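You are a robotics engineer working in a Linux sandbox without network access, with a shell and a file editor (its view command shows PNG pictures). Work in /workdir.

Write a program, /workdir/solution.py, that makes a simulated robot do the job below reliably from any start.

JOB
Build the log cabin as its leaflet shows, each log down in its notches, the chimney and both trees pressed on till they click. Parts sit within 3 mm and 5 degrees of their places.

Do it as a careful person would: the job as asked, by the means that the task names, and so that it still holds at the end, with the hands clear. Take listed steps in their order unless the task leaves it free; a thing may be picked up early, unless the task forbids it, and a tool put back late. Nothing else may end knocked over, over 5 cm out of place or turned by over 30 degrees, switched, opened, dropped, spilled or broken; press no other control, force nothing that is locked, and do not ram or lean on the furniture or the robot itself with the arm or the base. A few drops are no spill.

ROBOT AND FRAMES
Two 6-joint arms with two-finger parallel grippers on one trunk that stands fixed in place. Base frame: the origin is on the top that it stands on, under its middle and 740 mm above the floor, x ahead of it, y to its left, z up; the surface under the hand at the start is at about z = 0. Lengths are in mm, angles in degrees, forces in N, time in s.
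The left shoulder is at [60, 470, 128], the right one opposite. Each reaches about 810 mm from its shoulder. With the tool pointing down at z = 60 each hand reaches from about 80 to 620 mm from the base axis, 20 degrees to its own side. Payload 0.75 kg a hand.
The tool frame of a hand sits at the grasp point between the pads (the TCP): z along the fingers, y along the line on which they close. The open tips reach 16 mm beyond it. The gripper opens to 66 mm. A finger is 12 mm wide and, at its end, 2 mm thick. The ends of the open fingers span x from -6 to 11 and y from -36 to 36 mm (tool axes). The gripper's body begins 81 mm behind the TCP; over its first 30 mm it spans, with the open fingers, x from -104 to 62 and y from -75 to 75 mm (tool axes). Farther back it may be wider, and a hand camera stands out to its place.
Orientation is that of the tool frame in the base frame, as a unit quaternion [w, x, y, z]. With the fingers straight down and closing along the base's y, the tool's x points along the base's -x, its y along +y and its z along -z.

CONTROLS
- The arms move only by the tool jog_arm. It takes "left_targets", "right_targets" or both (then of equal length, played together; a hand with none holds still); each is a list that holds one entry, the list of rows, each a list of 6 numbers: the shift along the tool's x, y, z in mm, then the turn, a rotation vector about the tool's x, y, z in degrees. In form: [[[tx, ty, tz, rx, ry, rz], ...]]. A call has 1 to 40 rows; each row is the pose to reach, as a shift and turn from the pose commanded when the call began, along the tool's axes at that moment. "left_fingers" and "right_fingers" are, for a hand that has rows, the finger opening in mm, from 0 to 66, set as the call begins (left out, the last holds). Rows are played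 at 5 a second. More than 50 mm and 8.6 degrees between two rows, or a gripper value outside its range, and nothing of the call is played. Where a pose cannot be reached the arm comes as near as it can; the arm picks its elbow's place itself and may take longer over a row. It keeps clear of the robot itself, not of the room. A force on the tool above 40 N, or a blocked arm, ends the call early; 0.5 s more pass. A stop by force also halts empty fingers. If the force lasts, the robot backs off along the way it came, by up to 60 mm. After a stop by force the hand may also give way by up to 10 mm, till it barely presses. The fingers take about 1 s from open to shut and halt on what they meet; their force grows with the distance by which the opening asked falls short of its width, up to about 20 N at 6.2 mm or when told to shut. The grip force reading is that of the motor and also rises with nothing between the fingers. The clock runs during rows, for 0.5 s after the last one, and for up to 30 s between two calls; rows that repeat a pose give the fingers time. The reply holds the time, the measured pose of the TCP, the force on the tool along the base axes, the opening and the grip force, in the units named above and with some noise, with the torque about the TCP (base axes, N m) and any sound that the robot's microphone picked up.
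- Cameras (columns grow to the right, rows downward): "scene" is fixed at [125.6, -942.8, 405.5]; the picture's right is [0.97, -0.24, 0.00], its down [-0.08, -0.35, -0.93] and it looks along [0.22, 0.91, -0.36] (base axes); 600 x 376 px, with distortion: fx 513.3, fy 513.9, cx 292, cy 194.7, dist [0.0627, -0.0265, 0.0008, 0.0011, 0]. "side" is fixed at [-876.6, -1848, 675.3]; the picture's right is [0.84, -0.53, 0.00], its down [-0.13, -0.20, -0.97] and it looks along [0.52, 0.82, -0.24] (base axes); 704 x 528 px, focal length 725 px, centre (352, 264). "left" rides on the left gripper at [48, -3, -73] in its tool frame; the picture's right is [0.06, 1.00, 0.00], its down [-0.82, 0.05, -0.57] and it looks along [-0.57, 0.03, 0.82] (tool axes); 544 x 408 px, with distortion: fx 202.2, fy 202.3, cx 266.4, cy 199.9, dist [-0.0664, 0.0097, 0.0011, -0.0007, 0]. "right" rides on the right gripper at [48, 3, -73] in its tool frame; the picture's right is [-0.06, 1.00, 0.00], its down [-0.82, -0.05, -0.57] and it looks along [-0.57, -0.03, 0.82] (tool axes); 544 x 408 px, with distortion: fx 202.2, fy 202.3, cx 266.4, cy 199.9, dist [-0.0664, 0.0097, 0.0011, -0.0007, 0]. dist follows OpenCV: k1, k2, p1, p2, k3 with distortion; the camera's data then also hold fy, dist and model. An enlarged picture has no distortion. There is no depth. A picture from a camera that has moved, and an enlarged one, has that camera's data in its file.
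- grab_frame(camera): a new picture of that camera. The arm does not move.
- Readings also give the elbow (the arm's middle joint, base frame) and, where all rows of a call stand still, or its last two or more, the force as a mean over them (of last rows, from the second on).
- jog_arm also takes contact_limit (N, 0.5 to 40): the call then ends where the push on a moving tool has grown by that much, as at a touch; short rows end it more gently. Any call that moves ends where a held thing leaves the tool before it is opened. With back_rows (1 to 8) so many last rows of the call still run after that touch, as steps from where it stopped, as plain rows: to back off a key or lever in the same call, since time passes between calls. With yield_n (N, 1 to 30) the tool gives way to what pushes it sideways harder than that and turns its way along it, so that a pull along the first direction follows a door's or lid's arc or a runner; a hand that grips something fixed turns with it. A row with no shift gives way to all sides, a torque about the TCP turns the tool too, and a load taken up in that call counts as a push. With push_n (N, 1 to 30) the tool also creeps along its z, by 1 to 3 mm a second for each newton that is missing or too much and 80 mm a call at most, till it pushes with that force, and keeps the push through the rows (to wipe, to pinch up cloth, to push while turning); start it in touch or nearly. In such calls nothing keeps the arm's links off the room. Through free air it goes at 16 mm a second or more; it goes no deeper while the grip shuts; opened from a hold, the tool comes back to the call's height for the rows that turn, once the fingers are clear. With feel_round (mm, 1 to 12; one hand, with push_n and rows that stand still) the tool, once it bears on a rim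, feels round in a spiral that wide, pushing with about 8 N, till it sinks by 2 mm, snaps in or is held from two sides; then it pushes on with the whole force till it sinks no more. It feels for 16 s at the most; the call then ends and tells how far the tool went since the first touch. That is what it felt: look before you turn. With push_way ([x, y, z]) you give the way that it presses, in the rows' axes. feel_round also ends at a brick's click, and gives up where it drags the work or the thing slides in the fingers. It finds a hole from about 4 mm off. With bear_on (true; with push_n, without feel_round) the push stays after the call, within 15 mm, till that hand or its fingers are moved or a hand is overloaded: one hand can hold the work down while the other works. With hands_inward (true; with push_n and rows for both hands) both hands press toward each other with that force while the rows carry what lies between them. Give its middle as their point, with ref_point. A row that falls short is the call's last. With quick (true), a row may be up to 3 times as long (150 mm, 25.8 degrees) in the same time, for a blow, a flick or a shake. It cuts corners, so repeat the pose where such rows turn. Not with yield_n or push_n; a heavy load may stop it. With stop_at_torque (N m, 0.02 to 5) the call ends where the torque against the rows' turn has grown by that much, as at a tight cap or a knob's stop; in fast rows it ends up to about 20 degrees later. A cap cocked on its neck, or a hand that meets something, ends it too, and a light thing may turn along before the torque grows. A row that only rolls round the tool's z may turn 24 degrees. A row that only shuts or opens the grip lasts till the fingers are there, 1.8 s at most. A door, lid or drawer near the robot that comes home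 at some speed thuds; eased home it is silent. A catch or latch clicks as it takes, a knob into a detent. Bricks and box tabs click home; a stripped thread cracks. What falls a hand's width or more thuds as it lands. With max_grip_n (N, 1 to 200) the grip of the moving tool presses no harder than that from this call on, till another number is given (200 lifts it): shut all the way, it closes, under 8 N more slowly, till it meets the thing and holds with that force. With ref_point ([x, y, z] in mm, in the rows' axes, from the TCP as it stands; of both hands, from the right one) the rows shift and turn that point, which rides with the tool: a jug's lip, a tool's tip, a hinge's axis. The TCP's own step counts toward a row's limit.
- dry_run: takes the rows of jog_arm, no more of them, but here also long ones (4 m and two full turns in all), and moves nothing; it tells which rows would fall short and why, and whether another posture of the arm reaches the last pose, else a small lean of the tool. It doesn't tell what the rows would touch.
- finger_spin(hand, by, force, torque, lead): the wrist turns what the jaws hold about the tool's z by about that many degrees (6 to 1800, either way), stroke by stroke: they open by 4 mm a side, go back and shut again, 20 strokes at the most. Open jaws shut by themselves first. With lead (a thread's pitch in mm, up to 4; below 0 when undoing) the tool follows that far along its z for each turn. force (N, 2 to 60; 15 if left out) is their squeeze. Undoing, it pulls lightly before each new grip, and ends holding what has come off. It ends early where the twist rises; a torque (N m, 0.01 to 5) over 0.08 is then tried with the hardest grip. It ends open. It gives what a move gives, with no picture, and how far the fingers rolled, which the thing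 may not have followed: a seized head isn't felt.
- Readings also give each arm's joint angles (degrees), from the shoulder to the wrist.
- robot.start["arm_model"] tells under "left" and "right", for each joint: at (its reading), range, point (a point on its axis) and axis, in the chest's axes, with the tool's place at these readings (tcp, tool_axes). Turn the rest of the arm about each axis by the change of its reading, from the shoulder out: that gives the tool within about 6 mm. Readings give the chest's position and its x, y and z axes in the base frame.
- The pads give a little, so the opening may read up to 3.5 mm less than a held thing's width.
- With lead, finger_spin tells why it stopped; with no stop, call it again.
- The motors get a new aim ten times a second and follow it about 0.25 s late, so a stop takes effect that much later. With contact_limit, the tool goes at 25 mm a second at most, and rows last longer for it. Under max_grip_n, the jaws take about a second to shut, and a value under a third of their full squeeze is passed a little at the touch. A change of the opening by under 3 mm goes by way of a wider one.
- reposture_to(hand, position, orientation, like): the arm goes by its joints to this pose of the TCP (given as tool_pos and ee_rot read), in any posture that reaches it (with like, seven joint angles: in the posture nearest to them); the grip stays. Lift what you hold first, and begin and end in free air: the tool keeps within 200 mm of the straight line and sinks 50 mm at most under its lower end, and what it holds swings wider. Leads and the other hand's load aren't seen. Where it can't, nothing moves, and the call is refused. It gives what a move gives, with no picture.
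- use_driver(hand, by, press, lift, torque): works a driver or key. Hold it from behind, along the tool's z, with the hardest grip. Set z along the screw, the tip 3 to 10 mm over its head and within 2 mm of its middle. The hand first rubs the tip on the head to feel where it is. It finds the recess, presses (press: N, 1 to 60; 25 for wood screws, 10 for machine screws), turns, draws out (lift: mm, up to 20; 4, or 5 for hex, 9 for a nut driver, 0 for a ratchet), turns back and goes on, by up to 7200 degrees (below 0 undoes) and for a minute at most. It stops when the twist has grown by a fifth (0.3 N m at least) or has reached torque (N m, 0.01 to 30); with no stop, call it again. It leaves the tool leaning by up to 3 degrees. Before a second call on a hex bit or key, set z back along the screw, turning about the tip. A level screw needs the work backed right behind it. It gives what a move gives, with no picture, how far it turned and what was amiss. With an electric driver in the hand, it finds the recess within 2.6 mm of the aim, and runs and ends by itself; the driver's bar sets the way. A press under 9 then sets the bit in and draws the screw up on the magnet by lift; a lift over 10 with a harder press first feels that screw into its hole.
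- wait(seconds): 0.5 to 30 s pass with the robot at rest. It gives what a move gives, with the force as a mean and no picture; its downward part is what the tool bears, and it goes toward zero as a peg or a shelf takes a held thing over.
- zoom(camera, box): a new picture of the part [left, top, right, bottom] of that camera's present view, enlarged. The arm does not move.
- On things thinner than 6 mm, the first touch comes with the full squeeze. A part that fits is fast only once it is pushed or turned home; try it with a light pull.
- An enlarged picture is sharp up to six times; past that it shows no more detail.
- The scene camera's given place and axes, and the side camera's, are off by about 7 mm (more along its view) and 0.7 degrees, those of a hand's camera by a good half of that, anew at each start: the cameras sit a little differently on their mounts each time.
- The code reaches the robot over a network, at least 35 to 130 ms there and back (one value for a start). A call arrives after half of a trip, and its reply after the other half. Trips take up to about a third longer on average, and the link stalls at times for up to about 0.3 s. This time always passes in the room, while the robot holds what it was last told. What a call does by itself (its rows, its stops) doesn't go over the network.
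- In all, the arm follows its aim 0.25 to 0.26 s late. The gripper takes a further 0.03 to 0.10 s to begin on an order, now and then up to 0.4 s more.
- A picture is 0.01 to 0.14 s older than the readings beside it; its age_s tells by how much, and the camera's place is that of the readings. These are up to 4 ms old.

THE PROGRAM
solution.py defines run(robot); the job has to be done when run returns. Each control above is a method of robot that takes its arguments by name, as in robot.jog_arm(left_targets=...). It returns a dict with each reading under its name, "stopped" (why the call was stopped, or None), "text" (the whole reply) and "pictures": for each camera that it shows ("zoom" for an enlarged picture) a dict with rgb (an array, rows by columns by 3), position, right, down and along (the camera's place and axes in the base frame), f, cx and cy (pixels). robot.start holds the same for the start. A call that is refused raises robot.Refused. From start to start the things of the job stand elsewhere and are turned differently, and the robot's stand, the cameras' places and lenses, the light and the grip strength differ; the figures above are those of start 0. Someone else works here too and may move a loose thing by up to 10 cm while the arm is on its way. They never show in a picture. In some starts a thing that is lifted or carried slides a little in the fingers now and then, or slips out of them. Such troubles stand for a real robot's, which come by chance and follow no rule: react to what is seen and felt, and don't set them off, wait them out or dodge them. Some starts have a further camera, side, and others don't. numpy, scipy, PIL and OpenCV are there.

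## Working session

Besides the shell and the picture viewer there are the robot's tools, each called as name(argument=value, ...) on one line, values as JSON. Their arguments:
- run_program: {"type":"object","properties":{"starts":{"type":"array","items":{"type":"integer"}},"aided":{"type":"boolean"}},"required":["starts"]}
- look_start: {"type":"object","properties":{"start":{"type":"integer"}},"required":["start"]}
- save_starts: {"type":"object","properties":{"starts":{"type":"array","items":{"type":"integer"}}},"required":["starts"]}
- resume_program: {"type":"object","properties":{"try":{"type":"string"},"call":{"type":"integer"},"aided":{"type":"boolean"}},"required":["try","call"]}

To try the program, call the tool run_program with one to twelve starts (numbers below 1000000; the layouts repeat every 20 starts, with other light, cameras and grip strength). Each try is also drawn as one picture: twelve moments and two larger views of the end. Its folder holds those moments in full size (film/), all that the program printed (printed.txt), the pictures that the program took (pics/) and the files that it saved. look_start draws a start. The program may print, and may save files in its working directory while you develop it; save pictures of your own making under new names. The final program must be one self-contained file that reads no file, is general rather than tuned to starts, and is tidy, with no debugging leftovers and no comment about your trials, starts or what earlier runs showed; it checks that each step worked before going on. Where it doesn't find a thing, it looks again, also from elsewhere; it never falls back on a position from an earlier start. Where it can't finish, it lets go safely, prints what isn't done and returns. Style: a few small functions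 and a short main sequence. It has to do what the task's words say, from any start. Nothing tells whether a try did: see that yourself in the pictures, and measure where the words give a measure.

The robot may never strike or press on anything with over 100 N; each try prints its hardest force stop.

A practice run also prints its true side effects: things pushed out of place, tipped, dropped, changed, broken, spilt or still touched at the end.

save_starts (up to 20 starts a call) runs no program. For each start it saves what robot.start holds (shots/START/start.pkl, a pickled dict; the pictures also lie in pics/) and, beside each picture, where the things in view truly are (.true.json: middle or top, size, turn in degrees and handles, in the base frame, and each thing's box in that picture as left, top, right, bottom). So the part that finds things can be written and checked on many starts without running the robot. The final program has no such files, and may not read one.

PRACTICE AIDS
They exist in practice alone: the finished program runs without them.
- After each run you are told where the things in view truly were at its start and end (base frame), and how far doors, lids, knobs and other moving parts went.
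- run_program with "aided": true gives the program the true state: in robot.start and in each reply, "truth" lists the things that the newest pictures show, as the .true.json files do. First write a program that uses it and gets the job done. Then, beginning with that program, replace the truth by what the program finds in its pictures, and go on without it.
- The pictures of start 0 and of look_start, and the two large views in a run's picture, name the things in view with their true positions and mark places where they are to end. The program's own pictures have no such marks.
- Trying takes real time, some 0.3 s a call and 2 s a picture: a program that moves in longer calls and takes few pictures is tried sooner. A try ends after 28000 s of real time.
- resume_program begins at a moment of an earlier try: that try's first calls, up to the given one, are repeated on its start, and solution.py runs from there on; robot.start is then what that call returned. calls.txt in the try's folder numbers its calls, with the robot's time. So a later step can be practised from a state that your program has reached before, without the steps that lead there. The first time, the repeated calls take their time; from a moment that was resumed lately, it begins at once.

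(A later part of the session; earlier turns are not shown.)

```bash
cd /workdir; cat src/20_vision.py src/25_search.py
```

```text
# ---------------------------------------------------------------- fitting shapes to pictures

# log(R/G), log(B/G) and log brightness of each colour, and how much these vary within a picture
TINTS = np.array([(0.23, -0.25, 4.80), (0.17, -0.19, 5.00), (-0.17, -0.35, 4.68), (0.38, -0.54, 4.60),
                  (0.25, -0.11, 4.00), (-0.33, -0.37, 4.03), (0.81, -0.14, 4.10), (0.55, -0.12, 4.10),
                  (0.17, -0.26, 4.95), (0.09, -0.02, 3.70)], np.float32)
TINT_SPREAD = np.array([0.05, 0.06, 0.3], np.float32)


def tint(rgb):
    c = np.log(rgb.astype(np.float32) + 8)
    return np.stack([c[..., 0] - c[..., 1], c[..., 2] - c[..., 1], c.mean(-1)], -1) / TINT_SPREAD


def palette(rgb):
    """The colours' tints under the colour cast that best explains the picture."""
    samples, trials = tint(cv2.blur(rgb, (3, 3))[::10, ::10]).reshape(-1, 3), []
    for cast in product((-2, 0, 2, 4), (-2, 0, 2), (0,)):
        for _ in range(6):
            misses = samples[:, None] - TINTS / TINT_SPREAD - cast
            nearest = norm(misses, axis=2).argmin(1)
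            misses = misses[np.arange(len(samples)), nearest]
            weight = 1 / (np.bincount(nearest)[nearest] + 0.05 * len(samples)) * np.where(nearest == FINGER, 0.2, 1)
            fits = weight * np.exp(-0.5 * (misses ** 2).sum(1))
            cast = cast + fits @ misses / (fits.sum() + 1e-9)
        trials.append((fits.sum() - 0.01 * cast @ cast, *cast))
    return (TINTS / TINT_SPREAD + max(trials)[1:]).astype(np.float32)


def hinges(points, axes):
    return np.radians(np.c_[np.cross(points, axes), axes])


class Body:
    """A frame, perhaps with a shape, that rides on its parent."""

    def __init__(self, shape=None, local=np.eye(4), parent=None):
        self.shape, self.local, self.parent = shape, local, parent

    @property
    def pose(self):
        return self.parent.pose @ self.local if self.parent else self.local

    def put(self, pose, parent=None):
        self.parent, self.local = parent, inv(parent.pose) @ pose if parent else pose

    def pivot(self):
        """The axes about which it is adjusted: those of the hand that holds it, else upright ones at its origin."""
        return self.parent.pose if self.parent and not self.parent.shape else shift(*self.pose[:3, 3])

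    def twists(self):
        """For each of its errors, how that shifts the point at the base frame's origin and how it turns."""
        T = self.pivot()
        return np.vstack([np.c_[T[:3, :3].T, np.zeros((3, 3))], hinges(T[:3, 3], T[:3, :3].T)])

    def nudge(self, errors):
        self.put(self.pivot() @ motion(errors) @ inv(self.pivot()) @ self.pose, self.parent)

    def rides_on(self, other):
        return self is other or (self.parent is not None and self.parent.rides_on(other))


def misfit(body, pose):
    """How far the body's corners lie at most beside, and above or below, where they would be at the pose."""
    off = apply(body.pose, body.shape.corners) - apply(pose, body.shape.corners)
    return norm(off[:, :2], axis=1).max(), max(off[:, 2], key=abs)


class View:
    """A picture, the camera that took it and the grippers that may hide things in it."""

    def __init__(self, picture, camera, grippers, colours):
        self.rgb, self.camera, self.grippers, self.colours = np.float32(picture["rgb"]), camera, grippers, colours
        f = picture["f"]
        self.K = np.array([[f, 0, picture["cx"] - 0.5], [0, picture.get("fy", f), picture["cy"] - 0.5], [0, 0, 1]])
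        self.dist = np.array(picture.get("dist", np.zeros(5)), float)
        self.size = np.array(self.rgb.shape[1::-1])

    @property
    def eye(self):
        return self.camera.pose[:3, 3]

    def frozen(self):
        """The view, no longer following the hand that took it."""
        self.camera, *self.grippers = [Body(body.shape, body.pose) for body in [self.camera, *self.grippers]]
        return self

    def project(self, points):
        c = apply(inv(self.camera.pose), points)
        x, y = (c[:, :2] / np.maximum(c[:, 2:], 1e-3)).clip(-3, 3).T
        k1, k2, p1, p2, k3 = self.dist
        r2 = x * x + y * y
        bend = 1 + r2 * (k1 + r2 * (k2 + r2 * k3))
        bent = np.c_[x * bend + 2 * p1 * x * y + p2 * (r2 + 2 * x * x),
                     y * bend + 2 * p2 * x * y + p1 * (r2 + 2 * y * y)]
        return bent * np.diag(self.K)[:2] + self.K[:2, 2]

    def rays(self, pixels):
        flat = cv2.undistortPoints(np.asarray(pixels, float)[:, None], self.K, self.dist)[:, 0]
        return unit(np.c_[flat, np.ones(len(flat))] @ self.camera.pose[:3, :3].T)

    def contains(self, pixels, margin=4):
        return ((pixels > margin) & (pixels < self.size - 1 - margin)).all(-1)

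    def holds(self, body):
        return self.contains(self.project(apply(body.pose, body.shape.core))).all()

    def along(self, pixels, normals, offsets):
        """Colours at the offsets along a line through each pixel."""
        at = pixels[:, None] + normals[:, None] * np.atleast_2d(offsets)[..., None]
        return cv2.remap(self.rgb, at.astype(np.float32), None, cv2.INTER_LINEAR, borderMode=cv2.BORDER_REPLICATE)

    @cached_property
    def likeness(self):
        """For each pixel and colour, from -1 (another colour fits it better) to 1 (none does)."""
        misfit = (self.colours ** 2).sum(1) - 2 * tint(cv2.GaussianBlur(self.rgb, (0, 0), 0.7)) @ self.colours.T
        best = misfit.min(2, keepdims=True)
        second = np.where(misfit == best, np.inf, misfit).min(2, keepdims=True)
        return np.tanh((np.where(misfit == best, second, best) - misfit) / 4)

    def cells(self, pixels):
        column, row = np.moveaxis(pixels.round().astype(int).clip(0, self.size - 1), -1, 0)
        return row, column


def cast(origin, rays, bodies):
    """Distance, index of the body and colour that each ray meets first."""
    depth, owner = np.full(len(rays), np.inf), np.full(len(rays), -1)
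    colours = np.full(len(rays), TABLE)
    for index, body in enumerate(bodies):
        T = body.pose
        start = (origin - T[:3, 3]) @ T[:3, :3]
        near = np.flatnonzero(passes(rays, T[:3, 3] - origin, body.shape.radius))
        local = rays[near] @ T[:3, :3]
        for colour, planes, middle, radius in body.shape.pieces if len(near) else ():
            close = passes(local, middle - start, radius)
            if close.any():
                slope = planes[:, :3] @ local[close].T + 1e-12
                cut = -(planes[:, :3] @ start + planes[:, 3])[:, None] / slope
                enter, leave = np.where(slope < 0, cut, 0).max(0), np.where(slope > 0, cut, np.inf).min(0)
                hit = (enter > 0) & (enter < leave) & (enter < depth[near[close]])
                which = near[close][hit]
                depth[which], owner[which], colours[which] = enter[hit], index, colour
    return depth, owner, colours


def passes(rays, middle, radius):
    gap = middle @ middle - radius * radius
    return rays @ middle > (np.sqrt(gap) if gap > 0 else -np.inf)


class Outline:
    """The points of the bodies' outlines that should show in a view, and where the picture has such edges."""

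    def __init__(self, view, bodies, scenery=()):
        known, eye = list(dict.fromkeys([*bodies, *scenery])), view.eye
        self.view, solids = view, list(dict.fromkeys(known + view.grippers))
        rows = np.vstack([self.rim(body, index, eye) for index, body in enumerate(bodies)])
        rows = rows[view.contains(view.project(rows[:, :3]))]
        points, outward, owner, colour = rows[:, :3], rows[:, 3:6], rows[:, 6], rows[:, 7].astype(int)
        pixels = view.project(points)
        tangents = view.project(points + 0.1 * rows[:, 8:11]) - pixels
        normals = unit(tangents) @ [[0, 1], [-1, 0]]
        scale = ((view.project(points + 0.1 * outward) - pixels) * normals).sum(1) * 10
        normals, scale = normals * np.sign(scale)[:, None], np.maximum(abs(scale), 1e-3)
        probes = points + outward / scale[:, None] * np.array([-3, -0.5, 0.5, 3.5])[:, None, None]
        depth, met, seen = [a.reshape(4, -1) for a in cast(eye, unit(probes.reshape(-1, 3) - eye), solids)]
        change = (TINTS[seen[2]] - TINTS[colour]) / TINT_SPREAD
        change[colour == FINGER] = 0, -2, 3
        change[(colour == BARK) & (seen[2] == TABLE)] = -1.8, -1.3, 2.7
        change[(colour == LOG) & (seen[2] == TABLE)] = -3.5, 3.7, 0.8
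        keep = ((met[1] == owner) & (seen[0] == colour) & (seen[1] == colour) & (seen[2] == seen[3])
                & (met < len(known)).all(0) & (depth[2] > norm(points - eye, axis=1) - 3) & (norm(change, axis=1) > 1.5))
        self.points, self.pixels, self.normals = points[keep], pixels[keep], normals[keep]
        self.gradient, self.change = (outward * scale[:, None])[keep], change[keep]
        self.owner, self.colour = owner[keep].astype(int), colour[keep]
        self.length = np.minimum(norm(tangents[keep], axis=1) * 10, 6)
        self.tolerance = np.hypot(0.75, 0.3 * scale[keep])

    @staticmethod
    def rim(body, index, eye):
        shape, T = body.shape, body.pose
        sight = shape.points - (eye - T[:3, 3]) @ T[:3, :3]
        on = (sight * shape.face1).sum(1) * (sight * shape.face2).sum(1) < 0
        outward = unit(np.cross(sight[on], shape.steps[on]))
        outward *= np.sign((outward * (shape.face1 + shape.face2)[on]).sum(1))[:, None]
        return np.c_[apply(T, shape.points[on]), outward @ T[:3, :3].T, np.full(on.sum(), index),
                     shape.colours[on], shape.steps[on] @ T[:3, :3].T]

    def search(self, reach):
        """Offsets (pixels) and scores (0 to 1) of the three best matching colour steps within reach of each point."""
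        most = int(np.ceil(reach.max()))
        line = tint(self.view.along(self.pixels, self.normals, np.arange(-most - 3, most + 4)))
        step = 0.5 * (line[:, 4:] + line[:, 3:-1] - line[:, 1:-3] - line[:, :-4])
        step[self.colour == FINGER, :, 0] = 0
        size = norm(self.change, axis=1)[:, None]
        ahead = (step * self.change[:, None]).sum(2) / size
        likeness = ahead.clip(0) / np.maximum(norm(step, axis=2), 1e-6)
        score = (np.minimum(ahead / np.minimum(0.6 * size, 3.5), 1).clip(0) ** 2 * likeness ** 2)[:, 1:-1]
        score *= (ahead[:, 1:-1] >= ahead[:, :-2]) & (ahead[:, 1:-1] > ahead[:, 2:])
        score *= abs(np.arange(-most, most + 1)) < reach[:, None] + 1
        best = np.argsort(-score, axis=1)[:, :3]
        return best - most, np.take_along_axis(score, best, 1)

    def shaded(self):
        """Where a dark part meets ground as dark as itself, so that no edge need show."""
        brightness = tint(self.view.along(self.pixels, self.normals, [3]))[:, 0, 2]
        return np.maximum(brightness, self.view.colours[self.colour, 2]) < self.view.colours[BARK, 2] + 1

    def sharpen(self, offset):
        """Where the colour is an even mix of those on both sides of the step."""
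        line = self.view.along(self.pixels, self.normals, offset[:, None] + np.arange(-2.5, 2.6, 0.25))
        mix = (line[:, :3].mean(1) + line[:, -3:].mean(1)) / 2
        inside = ((tint(line) - tint(mix)[:, None]) * self.change[:, None]).sum(2) < 0
        return offset + 0.25 * inside.sum(1) - 2.625


class Belief:
    """How far each frame may be from where it is taken to be, and how these errors hang together."""

    def __init__(self, slacks):
        ends = np.cumsum([len(slack) for slack in slacks.values()])
        self.slots = {frame: slice(end - len(slacks[frame]), end) for frame, end in zip(slacks, ends)}
        self.covariance = np.diag(np.concatenate(list(slacks.values())) ** 2.0)

    def loosen(self, frame, slack, kept=1):
        """Keep this share of the frame's errors and add new ones."""
        scale, added = np.ones(len(self.covariance)), np.zeros(len(self.covariance))
        scale[self.slots[frame]], added[self.slots[frame]] = kept, np.square(slack)
        self.covariance = self.covariance * np.outer(scale, scale) + np.diag(added)

    def doubt(self, frame):
        return np.sqrt(np.diag(self.covariance)[self.slots[frame]].clip(0))

    def snapshot(self):
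        return [(thing, dict(vars(thing))) for thing in (self, *self.slots)]


def restore(snapshot):
    for thing, state in snapshot:
        vars(thing).update(state)


class Fit:
    """Corrects the belief's frames till the bodies' outlines lie on the picture's edges."""

    SWELL = 0.4  # pixels by which blur may make a whole body look larger or smaller

    def __init__(self, view, bodies, belief, scenery=(), reaches=(45, 8, 0)):
        self.view, self.bodies, self.belief = view, bodies, belief
        self.prior = block_diag(belief.covariance, np.eye(len(bodies)) * self.SWELL ** 2)
        self.gone, self.knowledge = np.zeros(len(self.prior)), np.zeros_like(self.prior)
        self.lengths = self.agreed = np.zeros(len(bodies))
        for reach in reaches:
            outline = Outline(view, bodies, scenery)
            if len(outline.points) > 5:
                self.refine(outline, reach)
        posterior = np.linalg.solve(np.eye(len(self.prior)) + self.prior @ self.knowledge, self.prior)
        belief.covariance = ((posterior + posterior.T) / 2)[:-len(bodies), :-len(bodies)]

    def jacobian(self, outline):
        wrenches, columns = np.c_[outline.gradient, np.cross(outline.points, outline.gradient)], []
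        for frame in self.belief.slots:
            carried = np.array([body.rides_on(frame) for body in self.bodies], float) - outline.view.camera.rides_on(frame)
            columns.append(wrenches @ frame.twists().T * carried[outline.owner, None])
        return np.hstack(columns + [np.eye(len(self.bodies))[outline.owner]])

    def refine(self, outline, reach):
        """One round that heeds edges up to about this many pixels off."""
        J = self.jacobian(outline)
        used = np.flatnonzero(J.any(0))
        J, prior, gone = J[:, used], self.prior[np.ix_(used, used)], self.gone[used]
        reaches = np.minimum(3.5 * np.sqrt(((J @ prior) * J).sum(1)), reach)
        offsets, scores = outline.search(1.5 + np.hypot(reaches, 2 * outline.tolerance))
        if not reach:
            offsets = np.column_stack([outline.sharpen(column) for column in offsets.T])
        offsets = offsets + (J @ gone)[:, None]
        if not gone.any():
            gone = consensus(J, prior, offsets, scores * outline.length[:, None], outline.tolerance + reaches / 20)
        for share in np.geomspace(1, 0.2, 6):
            spread = np.hypot(share * np.minimum(reaches / 3, 5), outline.tolerance)[:, None]
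            chance = scores * np.exp(-0.5 * ((offsets - (J @ gone)[:, None]) / spread) ** 2)
            chance *= outline.length[:, None] / 12 / spread ** 2 / (chance.sum(1, keepdims=True) + 0.3)
            knowledge = J.T @ (J * chance.sum(1, keepdims=True))
            pull = np.linalg.solve(np.eye(len(used)) + knowledge @ prior, J.T @ (chance * offsets).sum(1))
            gone = prior @ pull
        agrees = ((abs(offsets - (J @ gone)[:, None]) < 2 * outline.tolerance[:, None]) & (scores > 0.25)).any(1)
        self.lengths, self.agreed = (np.bincount(outline.owner, outline.length * counts, len(self.bodies))
                                     for counts in (agrees | ~outline.shaded(), agrees))
        step = self.prior[:, used] @ pull - self.gone
        for frame, slot in self.belief.slots.items():
            frame.nudge(step[slot])
        self.gone[:-len(self.bodies)] += step[:-len(self.bodies)]
        self.knowledge = np.zeros_like(self.prior)
        self.knowledge[np.ix_(used, used)] = knowledge
        self.surprise = gone @ pull  #DEV

    def seen(self, *bodies):
        """The length in pixels of these bodies' outlines that should show."""
        return sum(self.lengths[self.bodies.index(body)] for body in bodies)

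    def shown(self, *bodies):
        """How much of that lies on edges."""
        return sum(self.agreed[self.bodies.index(body)] for body in bodies)

    def support(self, *bodies):
        return self.shown(*bodies) / max(self.seen(*bodies), 1)

    def doubts(self, body, least):
        """Whether enough of the body should show to tell, and less than this share of it does."""
        return self.seen(body) > 60 and self.support(body) < least


def consensus(J, prior, offsets, scores, tolerance):
    """Of the errors that would explain a few edges picked at random, those that explain the most of the rest."""
    links = J @ prior
    odds = (scores * np.sqrt((links * J).sum(1))[:, None]).ravel() + 1e-9
    point, edge = np.divmod(random.choice(len(odds), (600, 5), p=odds / odds.sum()), scores.shape[1])
    overlap = links[point] @ J[point].transpose(0, 2, 1) + np.eye(5) * tolerance[point, None] ** 2
    pulls = np.linalg.solve(overlap, offsets[point, edge, None])
    pulls[0] = 0
    guesses, some = (links[point] * pulls).sum(1), slice(None, None, 1 + len(J) // 400)
    misses = (offsets[some] - (guesses @ J[some].T)[..., None]) / tolerance[some, None]
    votes = (scores[some] / (1 + misses ** 2 / 2) ** 2).max(2).mean(1) * len(J) / 12
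    return guesses[np.argmax(votes - 0.5 * (pulls[..., 0] * offsets[point, edge]).sum(1))]


# ---------------------------------------------------------------- finding parts

CROSS = cv2.getStructuringElement(cv2.MORPH_CROSS, (3, 3))
LEVEL = np.array([1, 1, 0, 0, 0, 1])  # the shifts and turns that keep a thing flat on the table
FLOOR = 9  # midway between the table and the top of the base plate


def in_work_area(points):
    return (points[..., 0] > 80) & (points[..., 0] < 640) & (abs(points[..., 1]) < 640)


def jiggled(poses, middle, spread):
    """The poses, shifted and turned at random about a point that rides on them."""
    moves, poses = random.normal(size=(len(poses), 6)) * spread, poses.copy()
    turned = Rotation.from_rotvec(moves[:, 3:], degrees=True).as_matrix() @ poses[:, :3, :3]
    poses[:, :3, 3] += moves[:, :3] + (poses[:, :3, :3] - turned) @ middle
    poses[:, :3, :3] = turned
    return poses


def climb(score, poses, middle, spread, rounds=9):
    """The best scoring pose that ever smaller random steps from the given ones lead to."""
    for scale in np.geomspace(1, 0.04, rounds):
        poses = np.vstack([poses, jiggled(random.choice(poses, 200), middle, np.multiply(spread, scale))])
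        poses = poses[np.argsort(-score(poses))[:20]]
    return poses[0]


def moved(points, poses):
    return (points @ poses[:, :3, :3].transpose(0, 2, 1) + poses[:, None, :3, 3]).reshape(-1, 3)


class Patch:
    """A stretch of one colour in a view that no known body accounts for."""

    def __init__(self, view, colour, mask, alike, covered, blind):
        self.view, self.colour = view, colour
        self.rays = view.rays(np.argwhere(mask)[:, ::-1][::1 + mask.sum() // 400])
        self.sight, self.whole = unit(self.rays.mean(0)), not (grown(mask, 3) & blind).any()
        away = cv2.distanceTransform(np.uint8(~(mask | covered)), cv2.DIST_L2, 3)
        self.evidence = cv2.blur(np.select([mask, alike, covered | blind], [1, 0.5, 0], -1 - away / 4), (3, 3))

    def at_height(self, z):
        return self.view.eye + np.multiply.outer(z - self.view.eye[2], self.sight / min(self.sight[2], -0.01))

    def score(self, shape, poses):
        return self.evidence[self.view.cells(self.view.project(moved(shape.core, poses)))].reshape(len(poses), -1).mean(1)

    def share_on(self, body):
        return np.mean(cast(self.view.eye, self.rays, [body])[1] == 0)


def grown(mask, pixels):
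    return cv2.dilate(np.uint8(mask), CROSS, iterations=pixels) > 0


def patches(view, bodies, colours):
    """All that the view shows of these colours apart from the bodies, largest first."""
    grid = np.mgrid[1:view.size[0] + 1:3, 1:view.size[1] + 1:3].T
    known = cast(view.eye, view.rays(grid.reshape(-1, 2)), bodies + view.grippers)[2].reshape(grid.shape[:2])
    known = known.repeat(3, 0).repeat(3, 1)[:view.size[1], :view.size[0]]
    blind = np.pad(grown(known == FINGER, 2)[1:-1, 1:-1], 1, constant_values=True)
    for colour in colours:
        fresh = (view.likeness[..., colour] > 0) & ~grown(known == colour, 2) & ~blind
        count, labels, stats, _ = cv2.connectedComponentsWithStats(cv2.morphologyEx(np.uint8(fresh), cv2.MORPH_OPEN, CROSS))
        for label in 1 + np.argsort(-stats[1:, cv2.CC_STAT_AREA])[:(stats[1:, cv2.CC_STAT_AREA] > 40).sum()]:
            yield Patch(view, colour, labels == label, fresh, grown(known > GRASS, 2), blind)


def lay(shape, sightings, rest):
    """The pose that best fills the patches. With only one, it is the rest pose shifted and turned on the level."""
    def score(poses):
        return np.mean([patch.score(shape, poses) for patch in sightings], axis=0)

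    poses, free = np.array([turn(z=yaw) @ rest for yaw in range(0, 360, 10)]), len(sightings) > 1
    middles = moved(shape.middle[None], poses)
    poses[:, :3, 3] += (crossing(sightings) if free else sightings[0].at_height(middles[:, 2])) - middles
    spread = np.repeat([shape.radius / 8, 8], 3) * (1 if free else LEVEL)
    return climb(score, poses[np.argsort(-score(poses))[:6]], shape.middle, spread, 14 if free else 6)


def crossing(sightings):
    """The point nearest to the lines of sight through the patches' middles."""
    across = [np.eye(3) - np.outer(patch.sight, patch.sight) for patch in sightings]
    return np.linalg.solve(sum(across), sum(A @ patch.view.eye for A, patch in zip(across, sightings)))
```

```bash
cd /workdir; cat src/30_arm.py src/40_bench.py
```

```text
# ---------------------------------------------------------------- the arms

DOWN = turn(y=180)
PAD = 6  # the middle of the pads lies this far beyond the TCP
WRIST, REACH = (0, 0, -200), 586
MAST = np.linspace((0, 0, 40), (-280, 0, 500), 10)
ELBOW_ROOM = 545  # farther out to the side there may be a wall
FINGER_TIP = np.vstack([box((-1.4, 7.9), (0, 1.5), (15.4,)), box((-12.4, 16.6), (2.3, 17), (-22.6,))])
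FINGER_ROOT = np.vstack([box((-14, 18), (0.5, 18), (-20,)), box((-24, 29), (0.5, 24), (-34,)),
                         box((-28, 29), (0.5, 24), (-55,)), box((-22, 22), (0.5, 28), (-81,))])
PALM = [box((-26, 30), (-75, 75), (-115, -79)), box((-110, 36), (-30, 30), (-200, -90)),
        box((36, 66), (-20, 20), (-98, -64))]


class Interrupted(Exception):
    """A step did not go as planned and has to be taken up again."""


class Arm(Body):
    """One arm. Its pose is the true one of the hand; its moves allow for the sag and friction of the joints."""

    def __init__(self, robot, side):
        super().__init__()
        self.robot, self.side, self.sign = robot, side, 1 if side == "left" else -1
        model, chest = robot.start["arm_model"][side], np.array(robot.start["chest position"])
        self.used = used = norm(model["axis"], axis=1) > 0.5
        self.zero, self.limits = np.array(model["at"])[used], np.array(model["range"])[used]
        self.points, self.axes = np.array(model["point"])[used] + chest, unit(np.array(model["axis"])[used])
        self.home = frame(model["tcp"] + chest, *model["tool_axes"])
        picture = robot.start["pictures"][side]
        mount = frame(*(picture[key] for key in ("position", "right", "down", "along")))
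        self.camera = Body(None, inv(self.tool(robot.start)) @ mount, self)
        self.colours = palette(picture["rgb"])
        self.tips = [Body(Shape([(FINGER, FINGER_TIP * [1, s, 1])], 1.5), parent=self) for s in (-1, 1)]
        self.roots = [Body(Shape([(FINGER, FINGER_ROOT * [1, s, 1])], 10), parent=self) for s in (-1, 1)]
        self.palm = Body(Shape([(FINGER, corners) for corners in PALM], 15), parent=self)
        self.other = self.load = self.origin = None
        self.clicked = False
        self.readings = self.last_seen = self.zero  # the joint angles as read, now and at the last picture
        self.bias = np.zeros((2, 6))  # true angles less those read: a steady share, and one that changes with posture
        self.heading = np.zeros(6)  # the way each joint last turned
        self.read(robot.start)
        self.command = self.readings + self.play(self.readings)[0]  # the angles that the motors aim at

    @property
    def angles(self):
        return self.readings + self.bias.sum(0)

    @property
    def gripper(self):
        return [body for body in (*self.tips, *self.roots, self.palm, self.load) if body]

    def twists(self):
        return np.tile(hinges(*self.chain(self.angles)[1:]), (2, 1))

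    def nudge(self, errors):
        self.bias = self.bias + np.reshape(errors, (2, 6))
        self.local = self.chain(self.angles)[0]

    def tool(self, reply):
        T = shift(*reply[self.side + "_tool_pos"])
        T[:3, :3] = Rotation.from_quat(np.roll(reply[self.side + "_ee_rot"], -1)).as_matrix()
        return T

    def chain(self, angles):
        """The tool's pose and the joints' points and axes at these angles."""
        T, points, axes = np.eye(4), [], []
        for point, axis, change in zip(self.points, self.axes, angles - self.zero):
            points.append(apply(T, point))
            axes.append(T[:3, :3] @ axis)
            joint = turn(*axis * change)
            joint[:3, 3] = point - joint[:3, :3] @ point
            T = T @ joint
        return T @ self.home, np.array(points), np.array(axes)

    def solve(self, pose, angles):
        for _ in range(30):
            T, points, axes = self.chain(angles)
            miss = np.r_[pose[:3, 3] - T[:3, 3], motion_of(pose @ inv(T))[3:]]
            if abs(miss).max() < 0.005:
                break
            step = np.linalg.solve(np.c_[np.radians(np.cross(axes, T[:3, 3] - points)), axes].T, miss)
            angles = angles + step * min(1, 25 / abs(step).max())
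        return angles

    def stretch(self, pose):
        return norm(apply(pose, WRIST) - self.points[1])

    def raised(self, pose, height):
        """The pose moved up to at least this height, and drawn in as far as the arm's length asks."""
        pose = shift(z=max(height - pose[2, 3], 0)) @ pose
        x, y, z = apply(pose, WRIST) - self.points[1]
        excess = max(1 - np.sqrt(max(REACH ** 2 - z ** 2, 1e4)) / np.hypot(x, y), 0)
        return shift(-x * excess, -y * excess) @ pose

    def posture(self, pose):
        """Joint angles that reach the pose well within the joints' ranges, or None."""
        if not 170 < self.stretch(pose) < REACH + 1 or pose[2, 2] > -0.5:
            return None
        x, y, _ = apply(pose, WRIST) - self.points[0]
        bearing = np.degrees(np.arctan2(y, x))
        roll = (yaw_of(pose @ turn(z=90)) - 90 - bearing + 180) % 360 - 180
        angles = self.solve(pose, np.array([-self.sign * bearing, 0, 100, 0, 70, self.sign * roll]))
        angles[5] = (angles[5] + 180) % 360 - 180
        inside = (angles > self.limits[:, 0] + 8).all() and (angles < self.limits[:, 1] - 8).all()
        reached, limb = abs(between(self.chain(angles)[0], pose)).max() < 0.1, self.limb(angles)
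        clear = abs(limb[0, 1]) < ELBOW_ROOM and cdist(limb, MAST).min() > 135
        return angles if inside and reached and clear and angles[4] > 15 and angles[2] > 25 else None

    def limb(self, angles):
        """Points along the arm from the elbow to the TCP."""
        pose, points, _ = self.chain(angles)
        wrist = apply(pose, WRIST)
        return np.vstack([np.linspace(points[2], wrist, 5), np.linspace(wrist, pose[:3, 3], 4)[1:]])

    def crowds(self, angles):
        """Whether the arm at these angles would be too near the other."""
        return cdist(self.limb(angles), self.other.limb(self.other.angles)).min() < 170

    def read(self, reply):
        self.readings = self.solve(self.tool(reply), np.array(reply[self.side + "_joint angles"])[self.used])
        self.local = self.chain(self.angles)[0]
        self.spread(reply[self.side + "_width"])

    def spread(self, width):
        self.width = width
        for finger, s in zip(self.tips + self.roots, (-1, 1, -1, 1)):
            finger.local = shift(y=s * width / 2)

    def view(self, picture):
        return View(picture, self.camera, self.gripper + self.other.gripper, self.colours)

    def picture(self, body=None, margin=60):
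        """A new view, enlarged round the body if one is given."""
        if body is None:
            return self.view(self.robot.grab_frame(camera=self.side)["pictures"][self.side])
        wide, target = self.view(self.robot.start["pictures"][self.side]), apply(body.pose, body.shape.middle)
        half = wide.size / wide.size[0] * np.clip(wide.K[0, 0] * (margin + body.shape.radius) / norm(target - wide.eye), 50, 240)
        middle = wide.project([target])[0].clip(half, wide.size - half)
        reply = self.robot.zoom(camera=self.side, box=[int(edge) for edge in (*middle - half, *middle + half)])
        return self.view(reply["pictures"]["zoom"])

    def play(self, angles):
        """The middle and half the width of each joint's dead band, as command less reading."""
        _, points, axes = self.chain(angles)
        lever = np.cross(axes[1], points[1] - points[2])[2] / 1000
        return (np.array([0, -0.6 - 3.3 * lever, -0.27, 0, 0, 0]),
                np.array([0.15, max(0.8 + 1.6 * lever, 0.5), 0.39, 0.2, 0.34, 0.17]))

    def row(self, angles, heading):
        """The row that brings joints that turn this way to these true angles."""
        sag, half = self.play(angles)
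        aim = angles - self.bias.sum(0) + sag + heading * half
        return between(self.chain(self.command)[0], self.chain(aim)[0])

    def follow(self, path, fingers=None, trust=0.0):
        """Go through a list of true joint angles, one a row.

        trust is the share of what the move falls short by that later moves make up for; 0 if it may end in touch.
        """
        for goals in np.array_split(path, 1 + len(path) // 26):
            rows = []
            still = abs(goals - self.angles).max(0) < 0.08
            for before, goal in zip([self.angles, *goals], goals):
                self.heading = np.where(still | (goal == before), self.heading, np.sign(goal - before))
                rows = rows or [self.row(self.angles, np.where(still, 1, 0.8) * self.heading)]
                row = self.row(goal, self.heading)
                too_far = norm((row - rows[-1])[:3]) > 48 or norm((row - rows[-1])[3:]) > 8.3
                rows += [(rows[-1] + row) / 2, row] if too_far else [row]
            self.jog(rows + rows[-1:], fingers)
        self.command = self.command - trust * (path[-1] - self.angles)

    def jog(self, rows, fingers=None, **options):
        if fingers is not None:
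            options[self.side + "_fingers"] = float(np.clip(fingers, 0, 66))
        aim = self.chain(self.command)[0] @ motion(rows[-1])
        try:
            reply = self.robot.jog_arm(**{self.side + "_targets": [np.asarray(rows, float).tolist()]}, **options)
        except self.robot.Refused as refusal:
            raise Interrupted(refusal) from None
        self.read(reply)
        self.other.read(reply)
        self.command = self.solve(aim, self.readings)
        self.clicked |= any(line.startswith("heard") and ("snap" in line or "click" in line) for line in reply["text"].splitlines())
        fell_short = "out of reach" in reply["text"]
        for arm in [self, self.other] if reply["stopped"] else [self] if fell_short or "push_n" in options else []:
            arm.command = arm.readings
        if (reply["stopped"] or fell_short) and "push_n" not in options:
            raise Interrupted(reply["stopped"] or "the arm fell short")
        return reply

    def reaches(self, pose, width):
        """Whether the hand keeps clear of the arm's own foot at this pose and opening."""
        if not self.cramped(pose):
            return True
        if abs(self.width - width) > 1:
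            self.grip(width)
        nearer = shift(*3 * unit((self.points[0] - pose[:3, 3]) * [1, 1, 0])) @ pose
        rows = [self.row(self.solve(shift(z=z) @ nearer, self.posture(pose)), 0).tolist() for z in (60, -3)]
        return "short" not in self.robot.dry_run(**{self.side + "_targets": [rows]})["text"]

    def cramped(self, pose):
        return norm(pose[:2, 3] - self.points[0, :2]) < 185

    def grip(self, width):
        self.jog(np.zeros((1, 6)), width)

    def paced(self, corners, step):
        """Rows along a list of joint angles, at most step mm apart and slower at both ends."""
        fine = np.vstack([np.linspace(a, b, 2 + int(abs(b - a).max() / 4))[:-1] for a, b in zip(corners, corners[1:])]
                         + [corners[-1]])
        poses = [self.chain(angles)[0] for angles in fine]
        moves = np.array([between(a, b) for a, b in zip(poses, poses[1:])])
        gone = np.r_[0, np.maximum(norm(moves[:, :3], axis=1) / step, norm(moves[:, 3:], axis=1) / 6).cumsum()]
        ramp = np.arange(1, int(gone[-1] + min(gone[-1], 2)) + 2)
        marks = np.minimum(np.minimum(ramp, ramp[::-1]), 3).cumsum()
        return np.column_stack([np.interp(marks / marks[-1] * gone[-1], gone, column) for column in fine.T])

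    def line(self, start, end):
        """Joint angles along the straight way from one set of angles to a pose."""
        origin, corners = self.chain(start)[0], [start]
        way = between(origin, end)
        for share in np.linspace(0, 1, 2 + int(norm(way[:3]) / 8))[1:]:
            corners.append(self.solve(origin @ motion(way * share), corners[-1]))
        return corners

    def move(self, pose, fingers=None, step=15, trust=0.0):
        self.follow(self.paced(self.line(self.angles, pose), step), fingers, trust)

    def backed_off(self, pose, height):
        """The pose this much higher, reached without sweeping the fingers sideways."""
        across = pose[:3, 1]
        way = [0, 0, 1] - across[2] * across
        return self.raised(shift(*way[:2] / way[2] * min(height, 25)) @ pose, pose[2, 3] + height)

    def rise(self, height):
        if self.load:
            return self.move(self.raised(self.pose, self.pose[2, 3] + height))
        first = self.line(self.angles, self.backed_off(self.pose, 24))
        self.follow(self.paced(first + self.line(first[-1], self.backed_off(self.pose, height)), 15))

    def is_at(self, pose, within):
        body = self.load or self.tips[0]
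        aside, above = misfit(body, pose @ body.local)
        return aside < within and abs(above) < 1 + within

    def settle(self, pose, within, tries=3):
        """Come down to the pose, each joint always from the same side, till the readings show the hand there."""
        for _ in range(tries):
            if not self.is_at(pose, within):
                goal = self.solve(pose, self.angles)
                top = self.solve(shift(z=6) @ pose, goal)
                back = top - np.where(abs(goal - top) > 0.12, np.sign(goal - top), 1) * [0.2, 0, 0.3, 0.4, 0.3, 0.5]
                self.follow([back, back, (back + top) / 2, top, (top + goal) / 2, goal], trust=0.7)
                dev('  settle', pose[:3, 3] - self.pose[:3, 3], norm(between(self.pose, pose)[3:]))  #DEV


# ---------------------------------------------------------------- what is where

STEADY_BIAS, PASSING_BIAS = (1.2, 0.8, 0.8, 3, 2.5, 4), np.full(6, 0.25)  # degrees at each joint
MOUNT_SLACK = (4, 4, 5, 0.4, 0.4, 0.4)
DRIFT = np.array([0.15, 0.15, 0.1, 0.02, 0.02, 0.1])  # of a part, from one picture to the next


class Part(Body):
    """A part of the kit. It lies loose, or rides on a hand or on the base."""

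    def __init__(self, kind, pose=np.eye(4)):
        super().__init__(kind.shape, pose)
        self.kind, self.found, self.quality = kind, False, 0


class Seat(Body):
    """The place that the leaflet gives to a part."""

    def __init__(self, kind, local, parent):
        super().__init__(kind.shape, local, parent)
        self.kind, self.part = kind, None

    def error(self, part):
        """How far the part's middle lies beside and above its place, and by how much it is turned."""
        x, y, z = apply(part.pose, self.shape.middle) - apply(self.pose, self.shape.middle)
        return np.array([np.hypot(x, y), z, norm(between(self.pose, part.pose)[4:])])


class Bench:
    """All that the pictures have shown of the hands, the base and the parts."""

    def __init__(self, robot):
        self.arms = left, right = Arm(robot, "left"), Arm(robot, "right")
        left.other, right.other = right, left
        self.base, self.parts = Part(BASE), [Part(kind) for kind, _ in LEAFLET]
        roof = next(part for part in self.parts if part.kind is ROOF)
        self.seats = [Seat(kind, place, roof if kind is CHIMNEY else self.base) for kind, place in LEAFLET]
        self.belief = Belief({**dict.fromkeys(self.arms, np.r_[STEADY_BIAS, PASSING_BIAS]),
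                              **dict.fromkeys([left.camera, right.camera], MOUNT_SLACK),
                              **dict.fromkeys([self.base] + self.parts, np.zeros(6))})
        for arm in self.arms:
            Fit(arm.view(robot.start["pictures"][arm.side]), arm.tips, self.belief)

    @property
    def known(self):
        return [part for part in [self.base] + self.parts if part.found and (self.base.found or not part.rides_on(self.base))]

    @property
    def standing(self):
        return [part for part in self.known if part.parent not in self.arms]

    @property
    def loose(self):
        return [part for part in self.standing if part not in [self.base] + [seat.part for seat in self.seats]]

    @property
    def missing(self):
        return [part for part in [self.base] + self.parts if not part.found]

    def look(self, arm, *target):
        """Take a picture, enlarged round the target if there is one, and correct hands and parts by it."""
        for moved in self.arms:
            kept = np.exp(-abs(moved.readings - moved.last_seen).max() / 50)
            self.belief.loosen(moved, np.kron([0, np.sqrt(1.005 - kept ** 2)], PASSING_BIAS), np.repeat([1, kept], 6))
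            moved.nudge(moved.bias * [[0], [kept - 1]])
            moved.last_seen = moved.readings
        for part in self.known:
            self.belief.loosen(part, DRIFT * (LEVEL if part is self.base else 1))
        pose = arm.pose  #DEV
        fit = Fit(arm.picture(*target), self.known or arm.tips, self.belief)
        if self.base.found: dev('look', arm.side, between(pose, arm.pose), 'base', fit.support(self.base), int(fit.seen(self.base)), 'all', fit.support(*self.known), int(fit.seen(*self.known)), 'surprise', int(getattr(fit, 'surprise', 0)), *[f'{b.kind.name}:{fit.support(b):.2f}' for b in self.known if fit.seen(b) > 60 and fit.support(b) < .6], state=(self, [fit.view], arm.load))  #DEV
        return fit

    def confirm(self, fit, part, slack, least=0.7):
        """Whether the picture bears the part out: where it was, within the slack of that, or shifted lengthwise."""
        if not fit.doubts(part, least):
            return True
        before, trials = self.belief.snapshot(), []
        for share in (0, 0.25, -0.25, 0.5, -0.5):
            part.local = part.local @ shift(share * part.shape.radius)
            self.belief.loosen(part, slack)
            trial = Fit(fit.view, [part], self.belief, self.known)
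            trials.append((trial.shown(part) - trial.seen(part) * (0.5 + abs(share) / 8), trial, self.belief.snapshot()))
            restore(before)
        _, best, after = max(trials, key=itemgetter(0))
        pose = part.pose  #DEV
        better = best.support(part) > max(0.65, fit.support(part) + 0.12) and best.shown(part) > fit.shown(part) + 20
        if better:
            restore(after)
        if better or least < 0.8: dev('CONFIRM', part.kind.name, fit.support(part), int(fit.seen(part)), best.support(part), better and between(pose, part.pose))  #DEV
        return better or fit.support(part) > 0.45

    def survey(self, arm):
        """Take a picture, forget the loose parts that it belies and give the patches that may be missing ones."""
        fit = self.look(arm)
        for part in self.loose + [self.base] * self.base.found:
            part.found = not fit.doubts(part, 0.5)
            if not part.found: dev('BELIED', part.kind.name, part.pose[:3, 3])  #DEV
        if not self.base.found:
            self.find_base(fit.view)
        colours = {part.shape.colour for part in self.missing if self.base.found}
        return [patch for patch in patches(fit.view.frozen(), self.known, colours)
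                if patch.whole and in_work_area(patch.at_height(20))]

    def guesses(self, sightings, fallen):
        """Parts that would roughly fill the patches: upright ones, or missing ones in all the ways they can fall."""
        patch = sightings[0]
        kinds = dict.fromkeys(part.kind for part in (self.missing if fallen else self.parts))
        parts = [Part(kind, lay(kind.shape, sightings, shift(z=FLOOR) @ rest)) for kind in kinds
                 for rest in kind.rests[:None if fallen else 1] if kind.shape.colour == patch.colour]
        return [part for part in parts if patch.score(part.shape, part.pose[None]) > -0.1 and patch.share_on(part) > 0.5]

    def judge(self, guesses, views, patch, slack):
        """Fit each guess to the views and give the one that best explains these and the patch."""
        for guess in guesses:
            for _ in views:
                belief = Belief({guess: slack})
                support = [Fit(view, [guess], belief, self.known).support(guess) for view in views]
            guess.quality = np.mean(support) * min(patch.share_on(guess) + 0.05, 1)
            dev('  guess', guess.kind.name, guess.quality, np.array(support), patch.score(guess.shape, guess.pose[None])[0], guess.pose[:3, 3], yaw_of(guess.pose), guess.pose[2, :3])  #DEV
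        return max(guesses, key=attrgetter("quality"))

    def find_base(self, view):
        for patch in islice(patches(view, self.known, [GRASS]), 1):
            pose = lay(BASE.shape, [patch], BASE.rests[0])
            best = self.judge([Part(BASE, pose @ way) for way in BASE.nearly], [view], patch, (10, 10, 10, 3, 3, 5))
            if best.quality > 0.75:
                self.admit(self.base, shift(*best.pose[:2, 3]) @ turn(z=yaw_of(best.pose)), view, (0, 0, 0))

    def recognise(self, guesses, views, patch):
        """Take note of the best guess if it is good enough. With one view it is taken to stand as the kit is laid out."""
        laid_out = len(views) == 1
        best = self.judge(guesses, views, patch, (6, 6, 8, 2, 2, 3) if laid_out else (4, 4, 4, 8, 8, 3))
        places = [part for part in self.missing + self.loose if part.kind is best.kind]
        part = min(places, key=lambda part: part.found * part.quality, default=best)
        if best.quality > max(0.6, part.found * part.quality) and places and all(gap(best, p) > -4 for p in self.known):
            pose, part.quality = way_round(best, views[-1]), best.quality
            upright = shift(*pose[:2, 3], FLOOR) @ turn(z=yaw_of(pose)) @ part.kind.rests[0]
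            self.admit(part, upright if laid_out else pose, views[-1], (2, 0.1, 0.1) if laid_out else (3, 2, 2))
            dev('FOUND', part.kind.name, part.quality, part.pose[:3, 3], yaw_of(part.pose), part.pose[2, :3], state=(self, views[-1:], part))  #DEV

    def admit(self, part, pose, view, slack):
        part.put(pose)
        part.found = True
        self.belief.loosen(part, (150, 150, *slack, 45), 0)
        Fit(view, [part], self.belief, self.known, (16, 6, 0))


def way_round(part, view):
    """The part's pose, turned so that its pale details fall where the view shows them."""
    ways = [Part(part.kind, part.pose @ variant) for variant in part.kind.nearly]
    details = [apply(way.pose, middle) for way in ways for colour, _, middle, _ in part.shape.pieces if colour == PEG]
    if not details:
        return part.pose
    shown, rays = tint(view.rgb[view.cells(view.project(details))])[:, 2], unit(details - view.eye)
    return min(ways, key=lambda way: abs(view.colours[cast(view.eye, rays, [way])[2], 2] - shown).sum()).pose
```

```bash
cd /workdir; cat src/50_plan.py
```

```text
# ---------------------------------------------------------------- planning moves

FAR = 20  # gaps beyond this many mm don't matter
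HAND_ROOM = 440, 490  # a hand that only looks keeps within this x and y, clear of the leaflet and the wall
HOVER = 75  # from this far above its hold the hand takes a first close look at a part


def gap(a, b):
    """About how far apart two bodies are."""
    A, B = a.pose, b.pose
    p, q = apply(A, a.shape.corners), apply(B, b.shape.corners)
    if max((p.min(0) - q.max(0)).max(), (q.min(0) - p.max(0)).max()) > FAR:
        return FAR
    T = inv(A) @ B
    return min(FAR, a.shape.distance(apply(T, b.shape.cloud)).min(), b.shape.distance(apply(inv(T), a.shape.cloud)).min())


def ghost(arm, pose, width=None, loaded=False):
    """The bodies of the gripper as they would stand at this pose and opening."""
    hand, present = Body(None, pose), arm.width
    arm.spread(width or present)
    bodies = [Body(body.shape, body.local, hand) for body in arm.gripper if loaded or body is not arm.load]
    arm.spread(present)
    return bodies


def room(arm, pose, obstacles, width=None, loaded=True):
    """The least gap between the obstacles and the gripper at this pose."""
    bodies = ghost(arm, pose, width, loaded)
    palm_height = arm.palm.shape.heights(pose).min() - 2 * FLOOR
    return min(palm_height, *(gap(body, obstacle) for body in bodies for obstacle in obstacles))


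def travel(bench, arm, pose, fingers=None, first_right=True):
    """Go to the pose, passing over what is in the way. With first right, the other hand makes room."""
    start, end = arm.pose, arm.posture(pose)
    if end is None:
        raise Interrupted("a pose is out of reach")
    if first_right and not arm.other.load and any(map(arm.crowds, np.linspace(arm.angles, end, 6)[2:])):
        park(bench, arm.other)
    obstacles, width = bench.standing + arm.other.gripper, max(arm.width, fingers or 0)
    wanted = min(FAR, room(arm, start, obstacles, width), room(arm, pose, obstacles, width)) - 1.5
    for height in np.arange(min(start[2, 3], pose[2, 3]), 400, 20):
        first, last = arm.line(arm.angles, arm.raised(start, height)), arm.line(end, arm.raised(pose, height))[::-1]
        way = arm.paced([first[-1], last[0]], 20)
        if all(room(arm, arm.chain(angles)[0], obstacles, width) > min(FAR - 1, wanted + 5 * min(i, len(way) - 1 - i))
               for i, angles in enumerate(way)):
            dev('travel', arm.side, pose[:3, 3], 'height', height)  #DEV
            return arm.follow(arm.paced(first + last, 30 if arm.load else 40), fingers, trust=1)
    raise Interrupted("there is no free way")


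def lookout(arm, x, y, z, yaw=0):
    return arm.raised(shift(x, y, z) @ turn(z=yaw) @ DOWN, z)


def park(bench, arm):
    """Take the hand out of the other's way."""
    if arm.pose[1, 3] * arm.sign < 280 or arm.pose[2, 3] < 200:
        travel(bench, arm, lookout(arm, 280, 340 * arm.sign, 290), first_right=False)


def aimed(arm, target, azimuth, elevation, distance, pitch):
    """The pose of the hand whose camera looks down at the target from that side, and past the fingers."""
    sight = turn(z=azimuth) @ turn(y=elevation)
    pose = sight @ turn(y=-pitch) @ DOWN
    pose[:3, 3] = target - distance * sight[:3, 0] - pose[:3, :3] @ arm.camera.local[:3, 3]
    return pose


def vantages(bench, arm, target):
    """Three poses, as far apart as they can be, from which the hand's camera sees the target."""
    poses = [aimed(arm, target, *way, 320, 80) for way in product(range(-120, 121, 30), (50, 65, 80))]
    poses = [pose for pose in poses if (abs(pose[:2, 3]) < HAND_ROOM).all() and not arm.cramped(pose)
             and arm.posture(pose) is not None and room(arm, pose, bench.standing, 66) > 15]
    return max(combinations(poses, 3), key=lambda three: norm(np.cross(*np.diff(three, axis=0)[:, :3, 3])), default=())


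def watch(bench, arm, seat):
    """Put the free hand where its camera sees the seat past the other hand, which hovers over that."""
    part = Body(seat.shape, shift(z=seat.kind.depth) @ seat.pose)
    bodies, options = [part, *bench.standing, *ghost(arm.other, shift(z=-25) @ arm.other.pose)], []
    for azimuth, distance, pitch in product((40, 30, 20, 10, 55, 70, 85), (350, 300, 410), (73, 60)):
        pose = aimed(arm, apply(bench.base.pose, (0, 10, 70)), -azimuth * arm.sign, 27, distance, pitch)
        angles, eye = arm.posture(pose), apply(pose, arm.camera.local[:3, 3])
        if angles is not None and not arm.crowds(angles) and not arm.cramped(shift(*eye)):
            hidden = np.mean(cast(eye, unit(apply(part.pose, part.shape.core) - eye), bodies)[1] != 0)
            options.append((4 * hidden + abs(azimuth - 40) / 15 + abs(distance - 350) / 50 + (73 - pitch) / 10, pose))
    if not options:
        raise Interrupted("there is no place to watch from")
    pose = min(options, key=itemgetter(0))[1]
    if norm(arm.pose[:3, 3] - pose[:3, 3]) > 30:
        travel(bench, arm, pose, 66, first_right=False)


def holds(kind):
    """Poses of the hand on a part of this kind, in the part's axes, each with a cost."""
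    tip = FINGER_TIP[FINGER_TIP[:, 2] > 0]
    for grip, lean, flip in product(kind.grips, range(-50, 51, 10), (0, 180)):
        hand = turn(y=lean) @ DOWN @ turn(z=flip)
        pad, end = apply(hand, (tip[:, 0].mean(), 0, PAD)), apply(hand, tip)
        cost = (lean / 20) ** 2 + abs(grip[0, 3]) / 10 + 150 * (1 - grip[2, 2])
        yield grip @ shift(-pad[0], 0, -end[:, 2].min()) @ hand, cost


def effort(arm, pose, obstacles, width, floor=0):
    """How awkward it is for the arm to work at this pose; infinite if it can't."""
    angles, above = arm.posture(pose), shift(z=30) @ pose
    if angles is None or arm.stretch(above) > REACH - 2 or arm.posture(arm.backed_off(pose, HOVER)) is None:
        return np.inf
    tips = arm.tips[0].shape.heights(pose).min() - abs(pose[2, 1]) * width / 2
    free = min(tips - floor + 4, room(arm, pose, obstacles, width), room(arm, arm.backed_off(pose, 30), obstacles, width))
    return np.inf if free < 0.5 else overreach(arm, above) + (angles[5] / 120) ** 4 + (angles[3] / 60) ** 2 + 60 / free ** 2


def overreach(arm, pose):
    return (max(arm.stretch(pose) - 545, 0) / 20) ** 2


def opening(arm, part, hold):
    slanted = abs((part.pose @ hold)[2, 1]) > 0.3
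    return min(part.kind.width(hold) + (8 if arm.cramped(part.pose) or slanted else 14), 66)


def plan(bench, part, goal):
    """The cost, arm, way round and hold that best serve to bring the part to the goal in one go; else None."""
    giver = [body for arm in bench.arms if arm.load for body in ghost(arm, arm.pose)]
    kind, others = part.kind, [body for body in bench.standing if body is not part]
    ways, floor = [Part(kind, part.pose @ variant) for variant in kind.alike], part.shape.heights(part.pose).min()
    options = [(cost + overreach(arm, shift(z=30) @ goal @ hold), cost + 6 * (part.pose[1, 3] * arm.sign < -80), arm, hold)
               for arm in bench.arms for hold, cost in holds(kind) if not arm.load]
    best = (np.inf,)
    for least, cost, arm, hold in sorted(options, key=itemgetter(0)):
        picks = [(way, way.pose @ hold) for way in ways if least < best[0]]
        picks = [(way, pose) for way, pose in picks if pose[2, 2] < -0.55 and arm.stretch(pose) < REACH]
        cost += effort(arm, goal @ hold, others, kind.width(hold) + 8) if picks else np.inf
        for way, pose in picks[::1 + len(picks) // 9]:
            width = opening(arm, way, hold)
            total = cost + effort(arm, pose, others + giver, width, floor) if cost < best[0] else np.inf
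            if total < best[0] and arm.reaches(pose, width):
                best = total, arm, way.pose, hold
    if len(best) > 1: dev('PLAN', kind.name, best[0], best[1].side, 'hold', best[3][:3, 3], 'z', (goal @ best[3])[:3, 2], 'x', (goal @ best[3])[:3, 0], best[1].posture(best[2] @ best[3]).round(), best[1].posture(goal @ best[3]).round())  #DEV
    return best if len(best) > 1 else None


def stopovers(bench, kind):
    """Poses just above the lawn in front of the cabin, where both hands can take a part anew."""
    turns = (0, 180, 90, -90) if kind is PANEL else (0,)
    return [bench.base.pose @ shift(0, -61, PLATE_TOP + 4) @ turn(z=yaw) @ kind.rests[0] for yaw in turns]


def meetings(kind):
    """Poses in the air, half way between lying and standing, at which a fallen gable can change hands."""
    return [shift(230, 0, 180) @ turn(z=yaw) @ turn(x=45) for yaw in (0, 180) if kind is GABLE]


def choose(bench, seat, parts):
    """One of the parts and the plan to take it: straight to the seat if that can be, else a step nearer."""
    def remoteness(part):
        beside = 3 * seat.pose[:2, 3] - 2 * bench.base.pose[:2, 3]
        return norm(part.pose[:2, 3] - beside) + 30 * min(gap(part, body) for body in [bench.base, *bench.seats])

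    parts = [part for part in parts if part.kind is seat.kind and bench.base.found]
    for part in sorted(parts, key=remoteness):
        for goals in [seat.pose], stopovers(bench, seat.kind), meetings(seat.kind):
            plans = list(filter(None, (plan(bench, part, goal) for goal in goals)))
            if plans:
                return part, *min(plans, key=itemgetter(0))[1:]
    raise Interrupted(f"no hand can take the {seat.kind.name} as it lies" if parts else f"no {seat.kind.name} is to be seen")
```

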